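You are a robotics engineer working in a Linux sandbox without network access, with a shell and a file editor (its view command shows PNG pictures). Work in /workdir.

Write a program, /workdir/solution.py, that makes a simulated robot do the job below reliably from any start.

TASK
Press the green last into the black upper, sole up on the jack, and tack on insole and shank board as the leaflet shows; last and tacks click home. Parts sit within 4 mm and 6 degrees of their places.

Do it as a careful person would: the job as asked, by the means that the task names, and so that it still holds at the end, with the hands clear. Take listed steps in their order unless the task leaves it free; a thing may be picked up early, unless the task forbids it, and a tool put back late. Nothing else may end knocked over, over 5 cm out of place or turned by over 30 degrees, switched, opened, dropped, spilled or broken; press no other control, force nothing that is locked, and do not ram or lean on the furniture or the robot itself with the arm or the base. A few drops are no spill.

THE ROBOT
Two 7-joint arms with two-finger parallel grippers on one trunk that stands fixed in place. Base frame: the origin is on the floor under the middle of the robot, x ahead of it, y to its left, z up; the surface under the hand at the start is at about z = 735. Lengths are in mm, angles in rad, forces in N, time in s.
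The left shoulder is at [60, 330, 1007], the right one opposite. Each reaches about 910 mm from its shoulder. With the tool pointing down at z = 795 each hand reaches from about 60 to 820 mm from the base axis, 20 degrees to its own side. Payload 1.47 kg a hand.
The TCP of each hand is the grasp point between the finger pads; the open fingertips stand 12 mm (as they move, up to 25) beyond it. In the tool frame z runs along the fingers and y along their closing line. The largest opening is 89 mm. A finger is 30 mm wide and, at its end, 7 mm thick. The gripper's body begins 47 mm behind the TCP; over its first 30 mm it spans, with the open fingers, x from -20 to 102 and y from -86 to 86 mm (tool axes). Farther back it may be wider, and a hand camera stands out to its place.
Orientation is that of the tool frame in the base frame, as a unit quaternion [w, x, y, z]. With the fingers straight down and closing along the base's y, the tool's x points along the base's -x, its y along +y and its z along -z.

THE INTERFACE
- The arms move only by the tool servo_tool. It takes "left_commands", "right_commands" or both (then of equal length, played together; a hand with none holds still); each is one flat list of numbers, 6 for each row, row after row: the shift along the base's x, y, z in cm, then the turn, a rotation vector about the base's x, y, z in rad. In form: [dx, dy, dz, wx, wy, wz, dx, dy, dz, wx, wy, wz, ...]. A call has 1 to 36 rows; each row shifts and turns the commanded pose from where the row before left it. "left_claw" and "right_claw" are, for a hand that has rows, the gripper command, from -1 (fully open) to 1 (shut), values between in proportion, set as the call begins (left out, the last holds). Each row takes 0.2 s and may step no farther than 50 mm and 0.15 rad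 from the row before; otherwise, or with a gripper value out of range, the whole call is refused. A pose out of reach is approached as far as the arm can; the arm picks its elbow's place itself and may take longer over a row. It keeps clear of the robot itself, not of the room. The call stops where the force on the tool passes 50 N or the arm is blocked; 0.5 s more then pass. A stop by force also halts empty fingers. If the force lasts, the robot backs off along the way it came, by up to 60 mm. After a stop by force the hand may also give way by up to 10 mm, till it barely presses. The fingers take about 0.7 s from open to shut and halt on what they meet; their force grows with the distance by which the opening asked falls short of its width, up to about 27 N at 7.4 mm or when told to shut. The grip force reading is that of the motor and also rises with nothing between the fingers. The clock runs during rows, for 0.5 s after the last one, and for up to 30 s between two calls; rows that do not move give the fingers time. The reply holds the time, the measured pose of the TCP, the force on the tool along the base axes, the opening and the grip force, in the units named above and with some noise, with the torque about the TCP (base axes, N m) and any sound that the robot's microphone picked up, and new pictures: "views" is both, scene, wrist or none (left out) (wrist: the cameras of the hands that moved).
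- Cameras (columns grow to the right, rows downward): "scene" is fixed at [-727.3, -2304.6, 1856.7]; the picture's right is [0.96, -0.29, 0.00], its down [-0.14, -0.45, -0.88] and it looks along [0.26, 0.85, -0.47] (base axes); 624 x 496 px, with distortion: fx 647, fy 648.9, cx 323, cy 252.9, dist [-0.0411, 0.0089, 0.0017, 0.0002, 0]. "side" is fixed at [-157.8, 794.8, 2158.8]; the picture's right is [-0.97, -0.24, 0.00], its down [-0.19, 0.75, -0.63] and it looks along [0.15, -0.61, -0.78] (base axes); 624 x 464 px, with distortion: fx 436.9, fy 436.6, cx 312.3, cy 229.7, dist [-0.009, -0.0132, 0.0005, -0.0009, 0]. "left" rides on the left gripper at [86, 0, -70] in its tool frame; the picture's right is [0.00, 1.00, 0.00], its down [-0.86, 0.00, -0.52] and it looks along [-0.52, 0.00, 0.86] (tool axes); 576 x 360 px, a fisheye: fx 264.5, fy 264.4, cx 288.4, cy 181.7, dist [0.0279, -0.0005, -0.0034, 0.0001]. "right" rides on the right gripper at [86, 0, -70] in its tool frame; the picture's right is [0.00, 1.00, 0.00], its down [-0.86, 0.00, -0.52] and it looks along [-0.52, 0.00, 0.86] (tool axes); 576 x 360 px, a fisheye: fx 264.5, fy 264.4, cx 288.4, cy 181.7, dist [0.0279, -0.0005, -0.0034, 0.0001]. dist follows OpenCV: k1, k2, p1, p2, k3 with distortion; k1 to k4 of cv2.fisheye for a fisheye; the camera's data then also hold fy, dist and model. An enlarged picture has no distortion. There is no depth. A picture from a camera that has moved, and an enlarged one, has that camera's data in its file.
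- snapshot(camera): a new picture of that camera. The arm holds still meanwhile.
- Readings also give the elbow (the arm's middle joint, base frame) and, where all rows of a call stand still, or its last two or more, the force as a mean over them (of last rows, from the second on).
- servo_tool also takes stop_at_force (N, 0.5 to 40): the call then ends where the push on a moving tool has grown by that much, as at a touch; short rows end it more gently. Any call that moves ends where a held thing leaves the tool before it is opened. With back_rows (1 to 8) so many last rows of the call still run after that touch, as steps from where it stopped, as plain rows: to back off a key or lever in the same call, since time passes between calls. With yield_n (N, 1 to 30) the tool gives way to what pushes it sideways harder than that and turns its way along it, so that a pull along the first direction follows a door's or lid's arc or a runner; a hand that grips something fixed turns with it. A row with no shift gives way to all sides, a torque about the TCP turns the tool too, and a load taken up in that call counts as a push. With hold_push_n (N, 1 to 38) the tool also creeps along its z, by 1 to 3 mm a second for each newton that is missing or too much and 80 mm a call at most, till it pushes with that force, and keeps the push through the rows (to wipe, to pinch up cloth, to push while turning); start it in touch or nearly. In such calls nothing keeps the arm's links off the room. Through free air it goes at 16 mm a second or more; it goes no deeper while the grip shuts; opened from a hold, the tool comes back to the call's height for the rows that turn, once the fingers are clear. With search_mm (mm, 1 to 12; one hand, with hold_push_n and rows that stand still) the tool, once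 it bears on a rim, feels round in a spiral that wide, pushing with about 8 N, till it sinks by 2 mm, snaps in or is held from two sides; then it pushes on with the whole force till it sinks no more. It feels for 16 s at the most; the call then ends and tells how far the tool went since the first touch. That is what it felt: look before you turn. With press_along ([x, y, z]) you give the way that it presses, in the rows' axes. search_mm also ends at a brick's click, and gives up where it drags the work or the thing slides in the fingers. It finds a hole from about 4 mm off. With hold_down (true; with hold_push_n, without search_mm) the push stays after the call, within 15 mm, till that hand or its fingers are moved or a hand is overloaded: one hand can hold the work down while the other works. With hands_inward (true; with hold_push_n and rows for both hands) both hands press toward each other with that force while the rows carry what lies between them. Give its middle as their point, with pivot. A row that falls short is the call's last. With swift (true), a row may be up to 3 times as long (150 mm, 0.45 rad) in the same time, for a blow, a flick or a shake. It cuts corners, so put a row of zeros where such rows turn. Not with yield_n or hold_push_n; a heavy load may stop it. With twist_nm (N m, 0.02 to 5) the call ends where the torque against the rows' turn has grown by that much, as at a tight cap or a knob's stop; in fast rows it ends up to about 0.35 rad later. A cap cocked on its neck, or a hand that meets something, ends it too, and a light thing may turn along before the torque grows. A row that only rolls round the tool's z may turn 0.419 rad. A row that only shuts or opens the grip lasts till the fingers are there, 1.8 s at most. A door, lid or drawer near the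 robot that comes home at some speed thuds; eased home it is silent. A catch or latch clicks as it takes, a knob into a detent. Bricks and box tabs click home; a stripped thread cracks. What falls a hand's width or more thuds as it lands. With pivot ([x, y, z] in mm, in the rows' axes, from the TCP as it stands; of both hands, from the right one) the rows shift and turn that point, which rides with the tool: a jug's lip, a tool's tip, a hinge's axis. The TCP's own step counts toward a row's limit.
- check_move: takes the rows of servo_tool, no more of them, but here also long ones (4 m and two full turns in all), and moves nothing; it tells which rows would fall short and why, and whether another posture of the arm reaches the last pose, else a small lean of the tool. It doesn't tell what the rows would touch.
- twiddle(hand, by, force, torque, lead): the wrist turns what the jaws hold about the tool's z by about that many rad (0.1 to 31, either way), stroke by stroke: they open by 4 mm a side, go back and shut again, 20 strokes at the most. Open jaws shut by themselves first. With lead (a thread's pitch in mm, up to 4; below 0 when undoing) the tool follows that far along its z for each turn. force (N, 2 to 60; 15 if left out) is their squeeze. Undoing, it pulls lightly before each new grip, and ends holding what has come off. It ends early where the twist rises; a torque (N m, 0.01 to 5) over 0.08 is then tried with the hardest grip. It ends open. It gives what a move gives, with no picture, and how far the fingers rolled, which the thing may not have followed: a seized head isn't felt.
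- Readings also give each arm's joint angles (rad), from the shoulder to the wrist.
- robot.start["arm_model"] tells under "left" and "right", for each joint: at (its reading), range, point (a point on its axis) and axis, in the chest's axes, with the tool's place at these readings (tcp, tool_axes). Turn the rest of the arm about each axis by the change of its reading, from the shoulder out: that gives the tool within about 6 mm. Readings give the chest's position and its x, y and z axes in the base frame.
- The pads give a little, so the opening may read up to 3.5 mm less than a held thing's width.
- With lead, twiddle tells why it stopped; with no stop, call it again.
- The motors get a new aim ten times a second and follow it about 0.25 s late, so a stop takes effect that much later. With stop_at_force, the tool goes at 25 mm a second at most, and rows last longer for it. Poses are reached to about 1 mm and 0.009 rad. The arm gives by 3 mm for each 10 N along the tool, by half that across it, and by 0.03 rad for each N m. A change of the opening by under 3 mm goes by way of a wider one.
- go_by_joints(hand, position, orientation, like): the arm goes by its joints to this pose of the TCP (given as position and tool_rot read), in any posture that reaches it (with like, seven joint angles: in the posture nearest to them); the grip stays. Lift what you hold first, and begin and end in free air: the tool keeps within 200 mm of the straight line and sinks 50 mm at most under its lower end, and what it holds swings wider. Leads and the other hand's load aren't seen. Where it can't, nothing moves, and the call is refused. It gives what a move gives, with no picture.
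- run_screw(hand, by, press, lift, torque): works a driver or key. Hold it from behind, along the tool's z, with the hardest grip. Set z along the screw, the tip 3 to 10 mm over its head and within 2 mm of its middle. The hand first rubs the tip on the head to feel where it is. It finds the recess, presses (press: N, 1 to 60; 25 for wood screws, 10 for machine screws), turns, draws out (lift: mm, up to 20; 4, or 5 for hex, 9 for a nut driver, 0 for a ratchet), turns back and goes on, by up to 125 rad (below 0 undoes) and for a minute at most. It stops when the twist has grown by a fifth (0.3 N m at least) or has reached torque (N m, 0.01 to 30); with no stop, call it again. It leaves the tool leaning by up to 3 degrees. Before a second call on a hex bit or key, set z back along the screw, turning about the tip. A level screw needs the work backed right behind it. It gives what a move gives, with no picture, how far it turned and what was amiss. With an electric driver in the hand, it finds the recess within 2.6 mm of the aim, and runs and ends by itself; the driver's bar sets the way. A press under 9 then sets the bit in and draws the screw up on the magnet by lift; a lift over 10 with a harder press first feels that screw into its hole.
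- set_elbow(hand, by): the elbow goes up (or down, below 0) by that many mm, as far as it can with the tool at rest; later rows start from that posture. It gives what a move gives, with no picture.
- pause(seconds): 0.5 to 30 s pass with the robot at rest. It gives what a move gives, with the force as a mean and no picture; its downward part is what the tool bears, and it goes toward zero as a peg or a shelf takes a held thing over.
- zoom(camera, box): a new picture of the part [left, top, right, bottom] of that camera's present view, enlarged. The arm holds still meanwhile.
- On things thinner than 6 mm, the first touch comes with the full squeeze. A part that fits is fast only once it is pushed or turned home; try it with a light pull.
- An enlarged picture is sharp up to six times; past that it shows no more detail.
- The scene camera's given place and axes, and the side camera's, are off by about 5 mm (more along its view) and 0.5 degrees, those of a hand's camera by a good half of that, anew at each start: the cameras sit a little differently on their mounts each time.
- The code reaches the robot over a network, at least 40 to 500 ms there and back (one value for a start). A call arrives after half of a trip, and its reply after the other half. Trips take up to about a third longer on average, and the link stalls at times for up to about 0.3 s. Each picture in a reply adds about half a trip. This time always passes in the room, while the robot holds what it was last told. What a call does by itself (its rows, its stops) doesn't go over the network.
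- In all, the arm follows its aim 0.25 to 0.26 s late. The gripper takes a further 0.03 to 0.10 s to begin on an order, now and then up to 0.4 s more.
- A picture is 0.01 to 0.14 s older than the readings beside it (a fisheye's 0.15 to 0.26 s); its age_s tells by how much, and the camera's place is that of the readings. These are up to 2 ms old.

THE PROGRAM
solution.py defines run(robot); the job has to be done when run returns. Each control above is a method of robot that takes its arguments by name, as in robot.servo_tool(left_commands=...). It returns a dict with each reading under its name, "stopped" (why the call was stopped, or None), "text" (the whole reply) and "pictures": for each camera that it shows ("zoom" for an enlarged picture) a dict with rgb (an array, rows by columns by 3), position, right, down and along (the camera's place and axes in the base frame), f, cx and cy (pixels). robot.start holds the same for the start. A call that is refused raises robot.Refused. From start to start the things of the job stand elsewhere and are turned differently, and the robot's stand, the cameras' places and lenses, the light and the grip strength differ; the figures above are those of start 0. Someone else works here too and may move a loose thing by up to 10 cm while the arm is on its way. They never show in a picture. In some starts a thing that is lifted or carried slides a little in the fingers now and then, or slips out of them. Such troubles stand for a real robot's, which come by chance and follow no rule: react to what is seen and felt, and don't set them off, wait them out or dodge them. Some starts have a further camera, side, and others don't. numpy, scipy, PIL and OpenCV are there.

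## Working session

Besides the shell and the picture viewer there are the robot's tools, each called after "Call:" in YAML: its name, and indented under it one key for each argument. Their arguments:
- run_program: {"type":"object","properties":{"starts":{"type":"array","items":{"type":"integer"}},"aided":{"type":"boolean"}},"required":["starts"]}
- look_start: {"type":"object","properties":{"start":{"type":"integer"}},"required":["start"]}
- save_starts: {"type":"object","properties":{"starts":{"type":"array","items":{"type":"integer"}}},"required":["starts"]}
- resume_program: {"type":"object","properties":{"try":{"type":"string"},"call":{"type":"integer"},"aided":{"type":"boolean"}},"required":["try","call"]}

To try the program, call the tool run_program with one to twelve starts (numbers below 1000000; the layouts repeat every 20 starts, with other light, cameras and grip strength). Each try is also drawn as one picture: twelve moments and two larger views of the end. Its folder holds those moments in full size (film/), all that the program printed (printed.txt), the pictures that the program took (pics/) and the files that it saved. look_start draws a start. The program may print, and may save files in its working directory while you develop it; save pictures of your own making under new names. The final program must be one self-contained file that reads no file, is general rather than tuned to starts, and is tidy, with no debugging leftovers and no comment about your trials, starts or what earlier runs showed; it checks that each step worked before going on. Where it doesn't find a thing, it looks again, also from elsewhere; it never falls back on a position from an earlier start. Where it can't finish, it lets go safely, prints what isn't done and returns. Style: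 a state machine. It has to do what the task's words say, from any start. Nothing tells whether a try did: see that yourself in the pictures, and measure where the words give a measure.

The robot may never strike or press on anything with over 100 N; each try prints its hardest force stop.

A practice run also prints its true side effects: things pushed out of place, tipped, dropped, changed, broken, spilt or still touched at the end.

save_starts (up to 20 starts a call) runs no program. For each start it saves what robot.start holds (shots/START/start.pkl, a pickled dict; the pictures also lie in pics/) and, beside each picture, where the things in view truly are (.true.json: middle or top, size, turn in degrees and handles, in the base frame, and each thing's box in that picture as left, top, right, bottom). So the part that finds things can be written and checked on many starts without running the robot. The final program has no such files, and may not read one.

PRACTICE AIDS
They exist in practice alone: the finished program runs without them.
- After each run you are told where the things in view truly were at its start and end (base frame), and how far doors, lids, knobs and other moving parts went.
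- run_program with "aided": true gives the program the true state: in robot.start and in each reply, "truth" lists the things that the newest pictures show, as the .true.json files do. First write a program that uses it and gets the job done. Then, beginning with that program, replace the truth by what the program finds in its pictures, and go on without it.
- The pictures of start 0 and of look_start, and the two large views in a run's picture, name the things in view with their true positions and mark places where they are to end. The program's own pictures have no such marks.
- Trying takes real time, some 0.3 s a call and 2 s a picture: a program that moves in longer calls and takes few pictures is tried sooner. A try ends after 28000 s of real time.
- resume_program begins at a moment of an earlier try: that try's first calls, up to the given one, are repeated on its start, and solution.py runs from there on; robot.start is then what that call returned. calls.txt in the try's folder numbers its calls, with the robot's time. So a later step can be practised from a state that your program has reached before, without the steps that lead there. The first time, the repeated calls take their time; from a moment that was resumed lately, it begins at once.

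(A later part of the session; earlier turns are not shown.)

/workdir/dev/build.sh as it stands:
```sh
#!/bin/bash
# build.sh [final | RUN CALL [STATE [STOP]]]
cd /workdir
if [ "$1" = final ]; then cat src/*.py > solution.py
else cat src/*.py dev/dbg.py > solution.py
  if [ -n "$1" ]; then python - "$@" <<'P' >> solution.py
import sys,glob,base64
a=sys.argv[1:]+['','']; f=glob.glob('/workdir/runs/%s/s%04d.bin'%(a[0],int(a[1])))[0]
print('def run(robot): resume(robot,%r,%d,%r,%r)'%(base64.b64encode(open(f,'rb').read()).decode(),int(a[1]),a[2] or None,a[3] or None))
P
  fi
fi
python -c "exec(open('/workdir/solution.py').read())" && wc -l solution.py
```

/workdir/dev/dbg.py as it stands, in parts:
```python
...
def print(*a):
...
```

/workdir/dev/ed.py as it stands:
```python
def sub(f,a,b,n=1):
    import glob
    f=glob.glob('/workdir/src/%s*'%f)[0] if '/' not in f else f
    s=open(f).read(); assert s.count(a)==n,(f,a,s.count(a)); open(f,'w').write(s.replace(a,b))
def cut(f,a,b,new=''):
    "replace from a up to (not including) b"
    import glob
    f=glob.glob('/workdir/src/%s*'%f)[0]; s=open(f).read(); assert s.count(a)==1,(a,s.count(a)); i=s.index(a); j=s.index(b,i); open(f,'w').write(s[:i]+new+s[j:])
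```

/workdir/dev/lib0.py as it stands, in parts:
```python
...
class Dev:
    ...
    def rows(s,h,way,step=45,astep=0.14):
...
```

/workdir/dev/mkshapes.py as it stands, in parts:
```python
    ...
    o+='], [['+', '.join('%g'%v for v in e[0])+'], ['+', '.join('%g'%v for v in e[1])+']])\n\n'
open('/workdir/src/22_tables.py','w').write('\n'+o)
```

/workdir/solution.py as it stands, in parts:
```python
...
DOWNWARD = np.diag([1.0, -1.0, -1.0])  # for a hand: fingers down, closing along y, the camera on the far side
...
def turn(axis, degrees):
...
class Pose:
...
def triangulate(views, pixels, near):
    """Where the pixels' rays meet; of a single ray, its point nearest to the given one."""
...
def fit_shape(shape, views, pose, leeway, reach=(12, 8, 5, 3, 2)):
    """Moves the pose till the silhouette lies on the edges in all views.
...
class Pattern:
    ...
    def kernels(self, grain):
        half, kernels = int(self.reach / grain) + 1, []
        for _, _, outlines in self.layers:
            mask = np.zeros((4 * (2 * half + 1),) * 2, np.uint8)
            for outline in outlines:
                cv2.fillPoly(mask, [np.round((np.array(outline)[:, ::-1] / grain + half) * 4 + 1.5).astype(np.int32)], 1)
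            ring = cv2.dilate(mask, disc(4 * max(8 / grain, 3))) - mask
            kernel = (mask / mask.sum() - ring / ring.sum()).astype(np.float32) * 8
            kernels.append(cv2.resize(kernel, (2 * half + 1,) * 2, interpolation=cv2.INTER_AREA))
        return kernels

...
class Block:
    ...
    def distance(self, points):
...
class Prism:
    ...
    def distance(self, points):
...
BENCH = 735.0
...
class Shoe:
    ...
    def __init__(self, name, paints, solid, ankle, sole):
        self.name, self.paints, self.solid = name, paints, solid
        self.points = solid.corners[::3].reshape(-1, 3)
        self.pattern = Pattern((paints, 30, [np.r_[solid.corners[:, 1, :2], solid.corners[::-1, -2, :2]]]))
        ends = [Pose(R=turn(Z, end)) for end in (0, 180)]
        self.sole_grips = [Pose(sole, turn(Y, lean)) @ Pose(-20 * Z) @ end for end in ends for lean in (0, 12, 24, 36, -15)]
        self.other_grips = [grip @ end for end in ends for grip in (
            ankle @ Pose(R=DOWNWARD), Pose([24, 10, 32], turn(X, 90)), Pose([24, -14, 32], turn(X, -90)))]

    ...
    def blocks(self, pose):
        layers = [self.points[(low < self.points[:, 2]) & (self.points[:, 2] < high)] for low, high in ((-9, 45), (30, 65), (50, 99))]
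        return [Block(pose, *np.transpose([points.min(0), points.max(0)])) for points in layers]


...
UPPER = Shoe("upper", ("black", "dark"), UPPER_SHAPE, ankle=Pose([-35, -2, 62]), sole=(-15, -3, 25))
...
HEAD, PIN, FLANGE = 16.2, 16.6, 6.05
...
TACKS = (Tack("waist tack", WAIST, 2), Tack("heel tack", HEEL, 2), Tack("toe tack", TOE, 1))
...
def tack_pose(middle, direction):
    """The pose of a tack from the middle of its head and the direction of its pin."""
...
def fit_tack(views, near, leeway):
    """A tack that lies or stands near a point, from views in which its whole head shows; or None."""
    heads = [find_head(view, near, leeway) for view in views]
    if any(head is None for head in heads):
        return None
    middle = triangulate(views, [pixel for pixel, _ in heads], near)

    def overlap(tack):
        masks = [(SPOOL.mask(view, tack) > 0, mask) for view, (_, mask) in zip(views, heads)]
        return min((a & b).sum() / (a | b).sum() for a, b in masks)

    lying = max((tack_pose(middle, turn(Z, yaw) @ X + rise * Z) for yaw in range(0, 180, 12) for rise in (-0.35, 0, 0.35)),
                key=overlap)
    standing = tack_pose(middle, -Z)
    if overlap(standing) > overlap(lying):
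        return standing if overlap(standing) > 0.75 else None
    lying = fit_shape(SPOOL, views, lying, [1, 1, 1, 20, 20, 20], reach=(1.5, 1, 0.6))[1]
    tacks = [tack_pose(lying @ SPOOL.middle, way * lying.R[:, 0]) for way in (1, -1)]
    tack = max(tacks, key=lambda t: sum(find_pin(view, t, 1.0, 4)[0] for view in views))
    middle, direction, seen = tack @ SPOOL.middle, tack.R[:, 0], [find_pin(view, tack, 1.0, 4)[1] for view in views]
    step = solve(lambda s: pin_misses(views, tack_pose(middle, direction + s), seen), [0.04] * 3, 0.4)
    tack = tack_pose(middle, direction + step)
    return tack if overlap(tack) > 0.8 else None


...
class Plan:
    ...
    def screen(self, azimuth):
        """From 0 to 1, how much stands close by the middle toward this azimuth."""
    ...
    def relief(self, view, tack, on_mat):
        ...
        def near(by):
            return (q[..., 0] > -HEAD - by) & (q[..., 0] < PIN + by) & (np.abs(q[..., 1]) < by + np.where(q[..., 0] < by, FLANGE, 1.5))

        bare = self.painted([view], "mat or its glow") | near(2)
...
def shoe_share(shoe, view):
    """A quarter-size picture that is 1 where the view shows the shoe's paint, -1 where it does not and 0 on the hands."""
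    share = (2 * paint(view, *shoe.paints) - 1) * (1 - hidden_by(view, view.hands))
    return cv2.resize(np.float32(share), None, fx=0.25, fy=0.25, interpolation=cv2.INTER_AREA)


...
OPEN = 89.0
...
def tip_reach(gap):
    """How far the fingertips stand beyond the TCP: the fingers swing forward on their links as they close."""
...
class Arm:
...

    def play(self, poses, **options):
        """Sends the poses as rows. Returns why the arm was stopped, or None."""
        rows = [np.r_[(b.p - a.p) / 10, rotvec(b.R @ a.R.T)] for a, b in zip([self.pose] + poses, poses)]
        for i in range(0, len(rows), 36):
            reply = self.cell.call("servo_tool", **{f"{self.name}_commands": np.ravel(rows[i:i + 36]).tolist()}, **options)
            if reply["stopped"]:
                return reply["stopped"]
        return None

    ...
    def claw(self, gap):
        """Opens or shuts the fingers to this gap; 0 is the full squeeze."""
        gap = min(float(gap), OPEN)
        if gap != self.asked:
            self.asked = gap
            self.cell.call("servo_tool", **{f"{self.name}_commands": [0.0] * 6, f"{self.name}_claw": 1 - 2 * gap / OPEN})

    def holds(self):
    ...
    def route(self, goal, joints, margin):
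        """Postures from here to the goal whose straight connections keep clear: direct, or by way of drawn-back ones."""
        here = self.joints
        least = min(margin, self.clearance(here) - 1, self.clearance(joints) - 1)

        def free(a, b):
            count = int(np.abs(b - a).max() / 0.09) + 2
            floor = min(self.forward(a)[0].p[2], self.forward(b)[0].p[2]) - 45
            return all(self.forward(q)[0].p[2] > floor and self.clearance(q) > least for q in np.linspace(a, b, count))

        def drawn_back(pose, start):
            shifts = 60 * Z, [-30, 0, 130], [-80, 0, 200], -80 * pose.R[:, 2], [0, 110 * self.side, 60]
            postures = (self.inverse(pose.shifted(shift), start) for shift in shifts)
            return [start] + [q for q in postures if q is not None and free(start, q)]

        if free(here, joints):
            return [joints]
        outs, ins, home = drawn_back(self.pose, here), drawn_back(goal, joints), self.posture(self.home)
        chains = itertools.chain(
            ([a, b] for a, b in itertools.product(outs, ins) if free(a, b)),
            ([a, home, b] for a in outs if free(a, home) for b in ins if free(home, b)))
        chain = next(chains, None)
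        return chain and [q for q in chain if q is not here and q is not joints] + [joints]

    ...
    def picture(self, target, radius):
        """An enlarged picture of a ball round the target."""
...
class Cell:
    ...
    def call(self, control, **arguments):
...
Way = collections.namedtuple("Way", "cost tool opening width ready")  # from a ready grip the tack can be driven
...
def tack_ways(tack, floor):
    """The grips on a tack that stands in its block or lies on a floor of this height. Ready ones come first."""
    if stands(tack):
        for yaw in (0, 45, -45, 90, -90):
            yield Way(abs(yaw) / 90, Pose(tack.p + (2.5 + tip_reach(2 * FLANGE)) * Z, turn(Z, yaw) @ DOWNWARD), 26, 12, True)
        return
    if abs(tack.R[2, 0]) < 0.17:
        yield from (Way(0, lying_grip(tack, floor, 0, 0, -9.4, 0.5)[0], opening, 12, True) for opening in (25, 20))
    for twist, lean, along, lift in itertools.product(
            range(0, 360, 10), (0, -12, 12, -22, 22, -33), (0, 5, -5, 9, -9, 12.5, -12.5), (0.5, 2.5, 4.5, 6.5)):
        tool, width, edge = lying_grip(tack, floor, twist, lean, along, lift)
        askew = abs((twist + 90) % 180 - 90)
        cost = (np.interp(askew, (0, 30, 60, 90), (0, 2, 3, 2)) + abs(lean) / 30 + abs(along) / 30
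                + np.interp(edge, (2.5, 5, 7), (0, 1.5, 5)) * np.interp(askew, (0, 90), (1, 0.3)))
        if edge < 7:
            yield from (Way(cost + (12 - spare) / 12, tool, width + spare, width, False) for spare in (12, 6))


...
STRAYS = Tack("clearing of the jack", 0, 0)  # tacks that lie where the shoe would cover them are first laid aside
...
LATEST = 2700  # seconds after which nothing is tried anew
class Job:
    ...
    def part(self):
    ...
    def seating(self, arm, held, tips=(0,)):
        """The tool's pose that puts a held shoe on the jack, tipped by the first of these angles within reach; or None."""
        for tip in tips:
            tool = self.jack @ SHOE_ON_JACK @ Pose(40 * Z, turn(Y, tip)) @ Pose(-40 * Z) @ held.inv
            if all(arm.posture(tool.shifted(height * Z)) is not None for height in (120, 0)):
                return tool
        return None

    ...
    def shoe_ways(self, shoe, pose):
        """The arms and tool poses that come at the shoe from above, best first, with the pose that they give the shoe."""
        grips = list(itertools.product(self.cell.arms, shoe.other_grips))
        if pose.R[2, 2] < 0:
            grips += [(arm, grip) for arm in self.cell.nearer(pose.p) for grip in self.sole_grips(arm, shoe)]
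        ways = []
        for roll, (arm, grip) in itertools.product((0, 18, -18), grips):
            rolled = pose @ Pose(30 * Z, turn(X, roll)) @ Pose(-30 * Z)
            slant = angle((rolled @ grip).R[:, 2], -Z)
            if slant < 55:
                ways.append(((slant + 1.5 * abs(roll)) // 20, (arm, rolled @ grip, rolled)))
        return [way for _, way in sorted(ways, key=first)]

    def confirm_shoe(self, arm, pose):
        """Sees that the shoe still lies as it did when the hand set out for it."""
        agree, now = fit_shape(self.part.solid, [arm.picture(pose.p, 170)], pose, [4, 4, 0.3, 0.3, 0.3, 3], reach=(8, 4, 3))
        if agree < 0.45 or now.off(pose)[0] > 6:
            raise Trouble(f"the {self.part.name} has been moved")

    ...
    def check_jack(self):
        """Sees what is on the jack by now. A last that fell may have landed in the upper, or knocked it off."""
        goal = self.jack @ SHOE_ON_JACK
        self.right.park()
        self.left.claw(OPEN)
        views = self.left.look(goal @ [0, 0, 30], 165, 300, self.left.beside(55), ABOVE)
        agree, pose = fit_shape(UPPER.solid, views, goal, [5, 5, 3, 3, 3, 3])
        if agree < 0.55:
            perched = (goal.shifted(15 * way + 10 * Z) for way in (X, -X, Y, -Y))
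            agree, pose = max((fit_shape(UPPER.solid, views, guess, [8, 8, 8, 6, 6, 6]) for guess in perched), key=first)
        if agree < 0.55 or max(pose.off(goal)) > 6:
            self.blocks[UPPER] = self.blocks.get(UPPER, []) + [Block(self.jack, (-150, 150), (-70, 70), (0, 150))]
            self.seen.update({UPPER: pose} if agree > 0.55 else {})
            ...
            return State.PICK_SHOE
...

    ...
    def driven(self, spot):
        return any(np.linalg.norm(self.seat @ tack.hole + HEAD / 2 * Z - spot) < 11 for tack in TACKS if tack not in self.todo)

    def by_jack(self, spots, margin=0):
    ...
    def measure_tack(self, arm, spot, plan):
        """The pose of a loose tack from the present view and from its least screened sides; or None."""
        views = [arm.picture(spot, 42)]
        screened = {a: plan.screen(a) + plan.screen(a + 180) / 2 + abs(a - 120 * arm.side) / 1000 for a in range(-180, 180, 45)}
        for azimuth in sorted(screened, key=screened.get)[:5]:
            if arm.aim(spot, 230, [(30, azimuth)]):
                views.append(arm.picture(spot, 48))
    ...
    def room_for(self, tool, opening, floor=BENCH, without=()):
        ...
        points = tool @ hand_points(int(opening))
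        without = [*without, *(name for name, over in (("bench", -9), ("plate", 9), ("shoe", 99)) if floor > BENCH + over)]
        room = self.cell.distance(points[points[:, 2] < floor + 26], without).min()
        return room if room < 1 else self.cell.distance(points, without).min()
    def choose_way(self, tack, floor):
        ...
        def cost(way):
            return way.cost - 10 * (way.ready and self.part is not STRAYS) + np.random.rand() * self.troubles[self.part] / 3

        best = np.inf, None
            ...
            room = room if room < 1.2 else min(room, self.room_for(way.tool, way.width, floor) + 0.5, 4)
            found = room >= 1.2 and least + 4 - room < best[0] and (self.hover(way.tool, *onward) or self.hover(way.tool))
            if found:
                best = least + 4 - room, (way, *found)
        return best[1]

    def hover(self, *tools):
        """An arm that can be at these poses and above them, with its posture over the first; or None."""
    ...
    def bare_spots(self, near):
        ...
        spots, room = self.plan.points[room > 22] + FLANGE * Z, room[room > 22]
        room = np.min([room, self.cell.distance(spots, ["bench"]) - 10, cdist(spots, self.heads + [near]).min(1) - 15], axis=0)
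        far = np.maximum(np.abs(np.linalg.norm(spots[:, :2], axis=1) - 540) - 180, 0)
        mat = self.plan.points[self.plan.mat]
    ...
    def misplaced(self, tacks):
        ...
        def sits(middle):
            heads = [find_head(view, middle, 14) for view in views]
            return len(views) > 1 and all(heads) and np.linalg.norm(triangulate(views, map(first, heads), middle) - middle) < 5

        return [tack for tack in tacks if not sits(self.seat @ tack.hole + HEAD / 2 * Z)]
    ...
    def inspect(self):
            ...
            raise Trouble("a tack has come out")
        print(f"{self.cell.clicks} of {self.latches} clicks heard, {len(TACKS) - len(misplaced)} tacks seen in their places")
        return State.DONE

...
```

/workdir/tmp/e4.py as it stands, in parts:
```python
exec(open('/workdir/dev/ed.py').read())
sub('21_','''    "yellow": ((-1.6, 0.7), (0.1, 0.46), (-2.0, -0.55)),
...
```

```bash
cd /workdir; cat src/22_tables.py; sed -n 1,50p src/40_job.py | head -20
```

```text
UPPER_SHAPE = loft([
    [-0.8, 0.1, 71.1, 0, 0, 0, 0, 0, 0, 0], [-0.5, 0.2, 73.4, 9.3, 8.6, 8.9, 8.5, 7.7, 7, 6.7],
    [-0.3, 0.2, 73, 19.6, 19, 19.1, 18.2, 16.8, 15.6, 15], [-0.3, 0.3, 72.5, 27.7, 26.5, 26.4, 25.3, 23.2, 21.5, 20.4],
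    [-0.4, 0.3, 71.9, 33.2, 31.4, 31.1, 29.7, 26.5, 24.4, 23.4], [-0.8, 0.4, 71.2, 36.5, 35.1, 34.2, 31.9, 28.7, 26.1, 25],
    [-1.2, 0.5, 70.3, 37.1, 35.9, 34.6, 31.9, 29, 26.3, 25.2], [-1.8, 0.7, 69.7, 36, 35.2, 34, 31.6, 28.6, 25.9, 24.8],
    [-2.9, 0.7, 69.7, 35, 33.8, 32.7, 30.9, 28.1, 25.1, 24.5], [-4.1, 0.9, 70.2, 35.2, 34.1, 32.8, 31, 29, 24.9, 21.9],
    [-3.6, 1, 63.3, 38.7, 37.1, 35.9, 34.1, 31.9, 23.7, 15.6], [-2.1, 1.2, 53.1, 43.2, 41.8, 40.9, 39.1, 34.1, 20, 2.6],
    [-0.2, 1.3, 45.4, 47.7, 46.1, 45.7, 43.6, 35.6, 22.2, 3.5], [1.3, 1.6, 41.1, 48.1, 46.6, 46.6, 45.3, 37.9, 23.1, 4.5],
    [2.3, 1.7, 37.6, 43.7, 43.3, 43.2, 42.1, 37.6, 22.6, 5.5], [3.1, 1.8, 35.5, 37.2, 37.5, 37.6, 36.8, 33.9, 21.4, 6.6],
    [3.3, 1.9, 33.8, 30.5, 31, 31.1, 30.5, 28.8, 20.4, 7.5], [3.2, 1.9, 33.1, 22.8, 23.5, 23.3, 22.9, 22.6, 18.4, 7.6],
    [3, 1.8, 32.6, 15.6, 15.4, 15.3, 15.1, 14.9, 13.7, 6.5], [2.5, 1.7, 32.9, 7.2, 6.1, 6.1, 6.2, 6.3, 6.8, 3.7],
    [2, 1.7, 30.9, 0, 0, 0, 0, 0, 0, 0],
], [[-130.9, -128.1, -127.8, -126.6, -123.2, -120.5, -119.1], [132.5, 130.3, 129.8, 129.8, 129.5, 129.9, 129.8]])

LAST_SHAPE = loft([
    [-0.6, 1.2, 83.8, 0, 0, 0, 0, 0, 0, 0], [-0.5, 1.1, 84.5, 8.2, 8.9, 8.6, 8.2, 7, 6.6, 6.3],
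    [-0.4, 0.9, 85.2, 16, 16.6, 16.6, 16.4, 14.5, 13, 12.1], [-0.3, 0.8, 85, 22.2, 22.9, 23.8, 22.2, 19.8, 17.6, 16.2],
    [-0.4, 0.8, 85.2, 25.5, 27, 27.9, 25, 21.9, 19.8, 18.1], [-0.3, 0.8, 85.2, 27.7, 30.1, 30.5, 27.5, 23.7, 21.2, 19.3],
    [-0.4, 1.1, 85.2, 28.5, 31, 30.7, 27.9, 23.8, 20.8, 19.7], [-0.3, 1.7, 85.2, 28.5, 31.2, 31.2, 28.2, 23.3, 19.6, 19],
    [-0.4, 2.1, 85.4, 27.2, 29.8, 31.6, 28.5, 22.5, 17.7, 16], [-1.8, 2.3, 84.6, 28.5, 29.4, 30.9, 29.2, 21.7, 13.1, 8.4],
    [-2.6, 2.1, 69.9, 31.1, 32, 32.5, 31.5, 24, 8.3, 0.9], [-2.4, 1.6, 57.5, 36, 36.5, 36.4, 35.9, 27.9, 10, 1],
    [-1, 1.2, 48.3, 39.7, 40.6, 40.2, 40, 27.6, 11.6, 1], [0.4, 1.2, 42.8, 40.6, 41.7, 40.8, 39, 26.8, 12.4, 1],
    [1.5, 1.6, 39.2, 37.2, 38.3, 37.4, 34.9, 26.3, 12.5, 1], [1.7, 2.7, 36.5, 31.3, 32.3, 32.1, 29.9, 24.4, 11.6, 1],
    [2.1, 4.2, 34.8, 24.8, 25.8, 25.5, 23.7, 20, 10.1, 1], [2.2, 6, 33.5, 17.9, 19, 18.5, 17.2, 14.3, 7.7, 1.1],
    [2, 7.7, 32.7, 11, 11.6, 11.7, 11.1, 9.1, 5.4, 1.1], [1.5, 9.3, 32.2, 5.3, 5.7, 5.9, 5.7, 4.8, 3.1, 1.1],
    [0.9, 11, 32.1, 0, 0, 0, 0, 0, 0, 0],
], [[-121.1, -122.6, -123.9, -121.7, -117.3, -114.2, -112.8], [126.7, 126.8, 126.3, 125.1, 120, 112.3, 106.1]])



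# ---------------------------------------------------------------- the job

State = enum.Enum("State", """SURVEY CALIBRATE NEXT PICK_SHOE TURN_SHOE SEAT_SHOE CHECK_JACK PRESS_LAST
                              PICK_SHEET LAY_SHEET CHECK_SHEET
                              FIND_TACK PICK_TACK MOVE_TACK DRIVE_TACK PRESS_TACK INSPECT RECOVER GIVE_UP DONE""")

STRAYS = Tack("clearing of the jack", 0, 0)  # tacks that lie where the shoe would cover them are first laid aside
PARTS = (UPPER, LAST, INSOLE, SHANK, *TACKS)
ABOVE = [(0, 0), (12, 180), (25, 180)]
PATIENCE = 10  # troubles with one part before giving up
LATEST = 2700  # seconds after which nothing is tried anew


class Job:
    """Each state is a method that returns the next state, or raises Trouble, which leads to RECOVER."""

    def __init__(self, robot):
        self.cell = Cell(robot)
```

```bash
cd /workdir; cat > tmp/e5.py <<'E'
exec(open('/workdir/dev/ed.py').read())
import re
f='/workdir/src/22_tables.py'; s=open(f).read()
out=[]
for l in s.split('\n'):
    if l.startswith('    ['):
        for row in re.findall(r'\[([^\]]*)\]',l):
            out.append('    ['+', '.join('%.1f'%float(x) for x in row.split(','))+'],')
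    else: out.append(l)
open(f,'w').write('\n'.join(out))
sub('21_','''                cv2.fillPoly(mask, [np.round((np.array(outline)[:, ::-1] / grain + half) * 4 + 1.5).astype(np.int32)], 1)
''','''                cv2.fillPoly(mask, [np.int32(np.round((np.array(outline)[:, ::-1] / grain + half) * 4 + 1.5))], 1)
''')
sub('23_','''@ Pose(-20 * Z) @ end for end in ends for lean''','''@ Pose(-20 * Z) @ end
                           for end in ends for lean''')
sub('23_','''        layers = [self.points[(low < self.points[:, 2]) & (self.points[:, 2] < high)] for low''','''        z = self.points[:, 2]
        layers = [self.points[(low < z) & (z < high)] for low''')
sub('24_','''    lying = max((tack_pose(middle, turn(Z, yaw) @ X + rise * Z) for yaw in range(0, 180, 12) for rise in (-0.35, 0, 0.35)),
                key=overlap)
''','''    directions = [turn(Z, yaw) @ X + rise * Z for yaw in range(0, 180, 12) for rise in (-0.35, 0, 0.35)]
    lying = max((tack_pose(middle, direction) for direction in directions), key=overlap)
''')
sub('24_','''            return (q[..., 0] > -HEAD - by) & (q[..., 0] < PIN + by) & (np.abs(q[..., 1]) < by + np.where(q[..., 0] < by, FLANGE, 1.5))
''','''            along, aside = q[..., 0], np.abs(q[..., 1])
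            return (along > -HEAD - by) & (along < PIN + by) & (aside < by + np.where(along < by, FLANGE, 1.5))
''')
sub('24_',"A quarter-size picture that is 1 where the view shows the shoe's paint, -1 where it does not and 0 on the hands.","A quarter-size picture that is 1 where the view shows the shoe's paint, 0 on the hands and -1 elsewhere.")
sub('30_','''            reply = self.cell.call("servo_tool", **{f"{self.name}_commands": np.ravel(rows[i:i + 36]).tolist()}, **options)
''','''            reply = self.servo(rows[i:i + 36], **options)
''')
sub('30_','''            self.cell.call("servo_tool", **{f"{self.name}_commands": [0.0] * 6, f"{self.name}_claw": 1 - 2 * gap / OPEN})
''','''            self.servo(np.zeros(6), **{f"{self.name}_claw": 1 - 2 * gap / OPEN})
''')
sub('30_','''    def play(self, poses''','''    def servo(self, rows, **options):
        return self.cell.call("servo_tool", **{f"{self.name}_commands": np.ravel(rows).tolist()}, **options)

    def play(self, poses''')
sub('30_',"Postures from here to the goal whose straight connections keep clear: direct, or by way of drawn-back ones.","Postures from here to the goal whose connections keep clear: direct, or by way of drawn-back ones.")
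sub('38_','''        for yaw in (0, 45, -45, 90, -90):
            yield Way(abs(yaw) / 90, Pose(tack.p + (2.5 + tip_reach(2 * FLANGE)) * Z, turn(Z, yaw) @ DOWNWARD), 26, 12, True)
''','''        place = tack.p + (2.5 + tip_reach(2 * FLANGE)) * Z
        for yaw in (0, 45, -45, 90, -90):
            yield Way(abs(yaw) / 90, Pose(place, turn(Z, yaw) @ DOWNWARD), 26, 12, True)
''')
sub('40_',"The tool's pose that puts a held shoe on the jack, tipped by the first of these angles within reach; or None.","The tool's pose that puts a held shoe on the jack, tipped by the first of these angles in reach; or None.")
sub('40_',"The arms and tool poses that come at the shoe from above, best first, with the pose that they give the shoe.","The arms and tool poses that come at the shoe from above, best first, and the pose that they give it.")
sub('40_','''        agree, now = fit_shape(self.part.solid, [arm.picture(pose.p, 170)], pose, [4, 4, 0.3, 0.3, 0.3, 3], reach=(8, 4, 3))
''','''        view = arm.picture(pose.p, 170)
        agree, now = fit_shape(self.part.solid, [view], pose, [4, 4, 0.3, 0.3, 0.3, 3], reach=(8, 4, 3))
''')
sub('40_','''            agree, pose = max((fit_shape(UPPER.solid, views, guess, [8, 8, 8, 6, 6, 6]) for guess in perched), key=first)
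''','''            fits = (fit_shape(UPPER.solid, views, guess, [8, 8, 8, 6, 6, 6]) for guess in perched)
            agree, pose = max(fits, key=first)
''')
sub('40_','''        return any(np.linalg.norm(self.seat @ tack.hole + HEAD / 2 * Z - spot) < 11 for tack in TACKS if tack not in self.todo)
''','''        heads = [self.seat @ tack.hole + HEAD / 2 * Z for tack in TACKS if tack not in self.todo]
        return any(np.linalg.norm(head - spot) < 11 for head in heads)
''')
sub('40_','''        views = [arm.picture(spot, 42)]
        screened = {a: plan.screen(a) + plan.screen(a + 180) / 2 + abs(a - 120 * arm.side) / 1000 for a in range(-180, 180, 45)}
        for azimuth in sorted(screened, key=screened.get)[:5]:
''','''        def screened(azimuth):
            return plan.screen(azimuth) + plan.screen(azimuth + 180) / 2 + abs(azimuth - 120 * arm.side) / 1000

        views = [arm.picture(spot, 42)]
        for azimuth in sorted(range(-180, 180, 45), key=screened)[:5]:
''')
sub('40_','''        without = [*without, *(name for name, over in (("bench", -9), ("plate", 9), ("shoe", 99)) if floor > BENCH + over)]
''','''        without += tuple(name for name, over in (("bench", -9), ("plate", 9), ("shoe", 99)) if floor > BENCH + over)
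''')
sub('40_','''            return way.cost - 10 * (way.ready and self.part is not STRAYS) + np.random.rand() * self.troubles[self.part] / 3
''','''            chance = np.random.rand() * self.troubles[self.part] / 3
            return way.cost - 10 * (way.ready and self.part is not STRAYS) + chance
''')
sub('40_','''            found = room >= 1.2 and least + 4 - room < best[0] and (self.hover(way.tool, *onward) or self.hover(way.tool))
            if found:
                best = least + 4 - room, (way, *found)
''','''            if room >= 1.2 and least + 4 - room < best[0]:
                found = self.hover(way.tool, *onward) or self.hover(way.tool)
                best = (least + 4 - room, (way, *found)) if found else best
''')
sub('40_','''        room = np.min([room, self.cell.distance(spots, ["bench"]) - 10, cdist(spots, self.heads + [near]).min(1) - 15], axis=0)
''','''        room = np.minimum(room, self.cell.distance(spots, ["bench"]) - 10)
        room = np.minimum(room, cdist(spots, self.heads + [near]).min(1) - 15)
''')
sub('40_','''            return len(views) > 1 and all(heads) and np.linalg.norm(triangulate(views, map(first, heads), middle) - middle) < 5
''','''            if len(views) < 2 or not all(heads):
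                return False
            return np.linalg.norm(triangulate(views, map(first, heads), middle) - middle) < 5
''')
sub('40_','''        print(f"{self.cell.clicks} of {self.latches} clicks heard, {len(TACKS) - len(misplaced)} tacks seen in their places")
''','''        seated = len(TACKS) - len(misplaced)
        print(f"{self.cell.clicks} of {self.latches} clicks heard, {seated} tacks seen in their places")
''')
E
python tmp/e5.py
cat > dev/final.py <<'E'
import glob,re
s='\n\n\n'.join(open(f).read().strip('\n') for f in sorted(glob.glob('/workdir/src/*.py')))+'\n'
open('/workdir/solution.py','w').write(s)
E
sed -i 's|then cat src/\*.py > solution.py|then python dev/final.py|' dev/build.sh; dev/build.sh final; awk 'length>120{print FILENAME": "FNR": "$0}' src/*.py; grep -n -B3 -A3 '^# ----' solution.py | cut -c1-60 | head -90; python tmp/t2.py | head -3; python tmp/t4.py | tail -2; rm -rf bak/src_038; cp -r src bak/src_038
```

```text
2180 solution.py
17-from scipy.spatial.distance import cdist
18-from scipy.spatial.transform import Rotation
19-
20:# -------------------------------------------------------
21-
22-X, Y, Z = np.eye(3)
23-DOWNWARD = np.diag([1.0, -1.0, -1.0])  # for a hand: fing
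--
148-    return np.linalg.solve(M, b)
149-
150-
151:# ------------------------------------------------------
152-
153-
154-class Solid:
--
305-    return agree, pose
306-
307-
308:# ------------------------------------------------------
309-
310-# The ranges of each paint's tones, counted from those o
311-PAINTS = {
--
539-], [[-121.1, -122.6, -123.9, -121.7, -117.3, -114.2, -11
540-
541-
542:# ------------------------------------------------------
543-
544-
545-class Block:
--
578-        return np.linalg.norm(np.maximum(out, 0), axis=1
579-
580-
581:# ------------------------------------------------------
582-
583-BENCH = 735.0
584-RAILS = 14.0  # the height of the rails on which the she
--
680-TACKS = (Tack("waist tack", WAIST, 2), Tack("heel tack",
681-
682-
683:# ------------------------------------------------------
684-
685-
686-def find_heads(view, level):
--
897-    return max((fit_shape(shoe.solid, views, pose, [15, 
898-
899-
900:# ------------------------------------------------------
901-
902-OPEN = 89.0
903-CAMERA_TILT = 31.15
--
947-    return surface_points(hand_solids(gap))
948-
949-
950:# ------------------------------------------------------
951-
952-
953-class Trouble(Exception):
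--
1346-        return self.arms if point[1] > 60 else self.arm
1347-
1348-
1349:# -----------------------------------------------------
1350-
1351-Grip = collections.namedtuple("Grip", "part held source
1352-Way = collections.namedtuple("Way", "cost tool opening 
--
1396-    return turn(Z, azimuth - heading(R @ (CAMERA.p - he
1397-
1398-
1399:# -----------------------------------------------------
1400-
1401-State = enum.Enum("State", """SURVEY CALIBRATE NEXT PIC
1402-                              PICK_SHEET LAY_SHEET CHEC
32 21 287 from [ 478. -221.  741.] to [ 424. -240.  741.] inside 84.0 ['se793', 'se818', 'se818', 'se783', 'se760', 'se760']
32 25 86 from [556.  90. 745.] to [ 680. -100.  741.] inside 388.0 ['se791', 'se816', 'se816', 'se783', 'se760', 'se760']
32 26 91 from [426.  47. 748.] to [ 488. -188.  741.] inside 248.0 ['se794', 'se819', 'se819', 'se783', 'se760', 'se760']
[ 316.64 -263.52  745.  ] True <__main__.Pose object at 0x7fb84941dd30> <__main__.Pose object at 0x7fb84941daf0>
[ 315.99 -263.54  765.09] [np.float64(0.9363674673409187), np.float64(0.9523694390715667)]
```

```bash
cd /workdir; (printf '# ---------------------------------------------------------------- the shapes of the upper and the last\n'; cat src/22_tables.py) > src/22c_tables.py; rm src/22_tables.py; dev/build.sh final; grep -n -A4 "the shapes of the upper" solution.py; rm -rf bak/src_038; cp -r src bak/src_038; cp solution.py bak/solution_038.py
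```

```text
2182 solution.py
532:# ---------------------------------------------------------------- the shapes of the upper and the last
533-
534-UPPER_SHAPE = loft([
535-    [-0.8, 0.1, 71.1, 0.0, 0.0, 0.0, 0.0, 0.0, 0.0, 0.0],
536-    [-0.5, 0.2, 73.4, 9.3, 8.6, 8.9, 8.5, 7.7, 7.0, 6.7],
```

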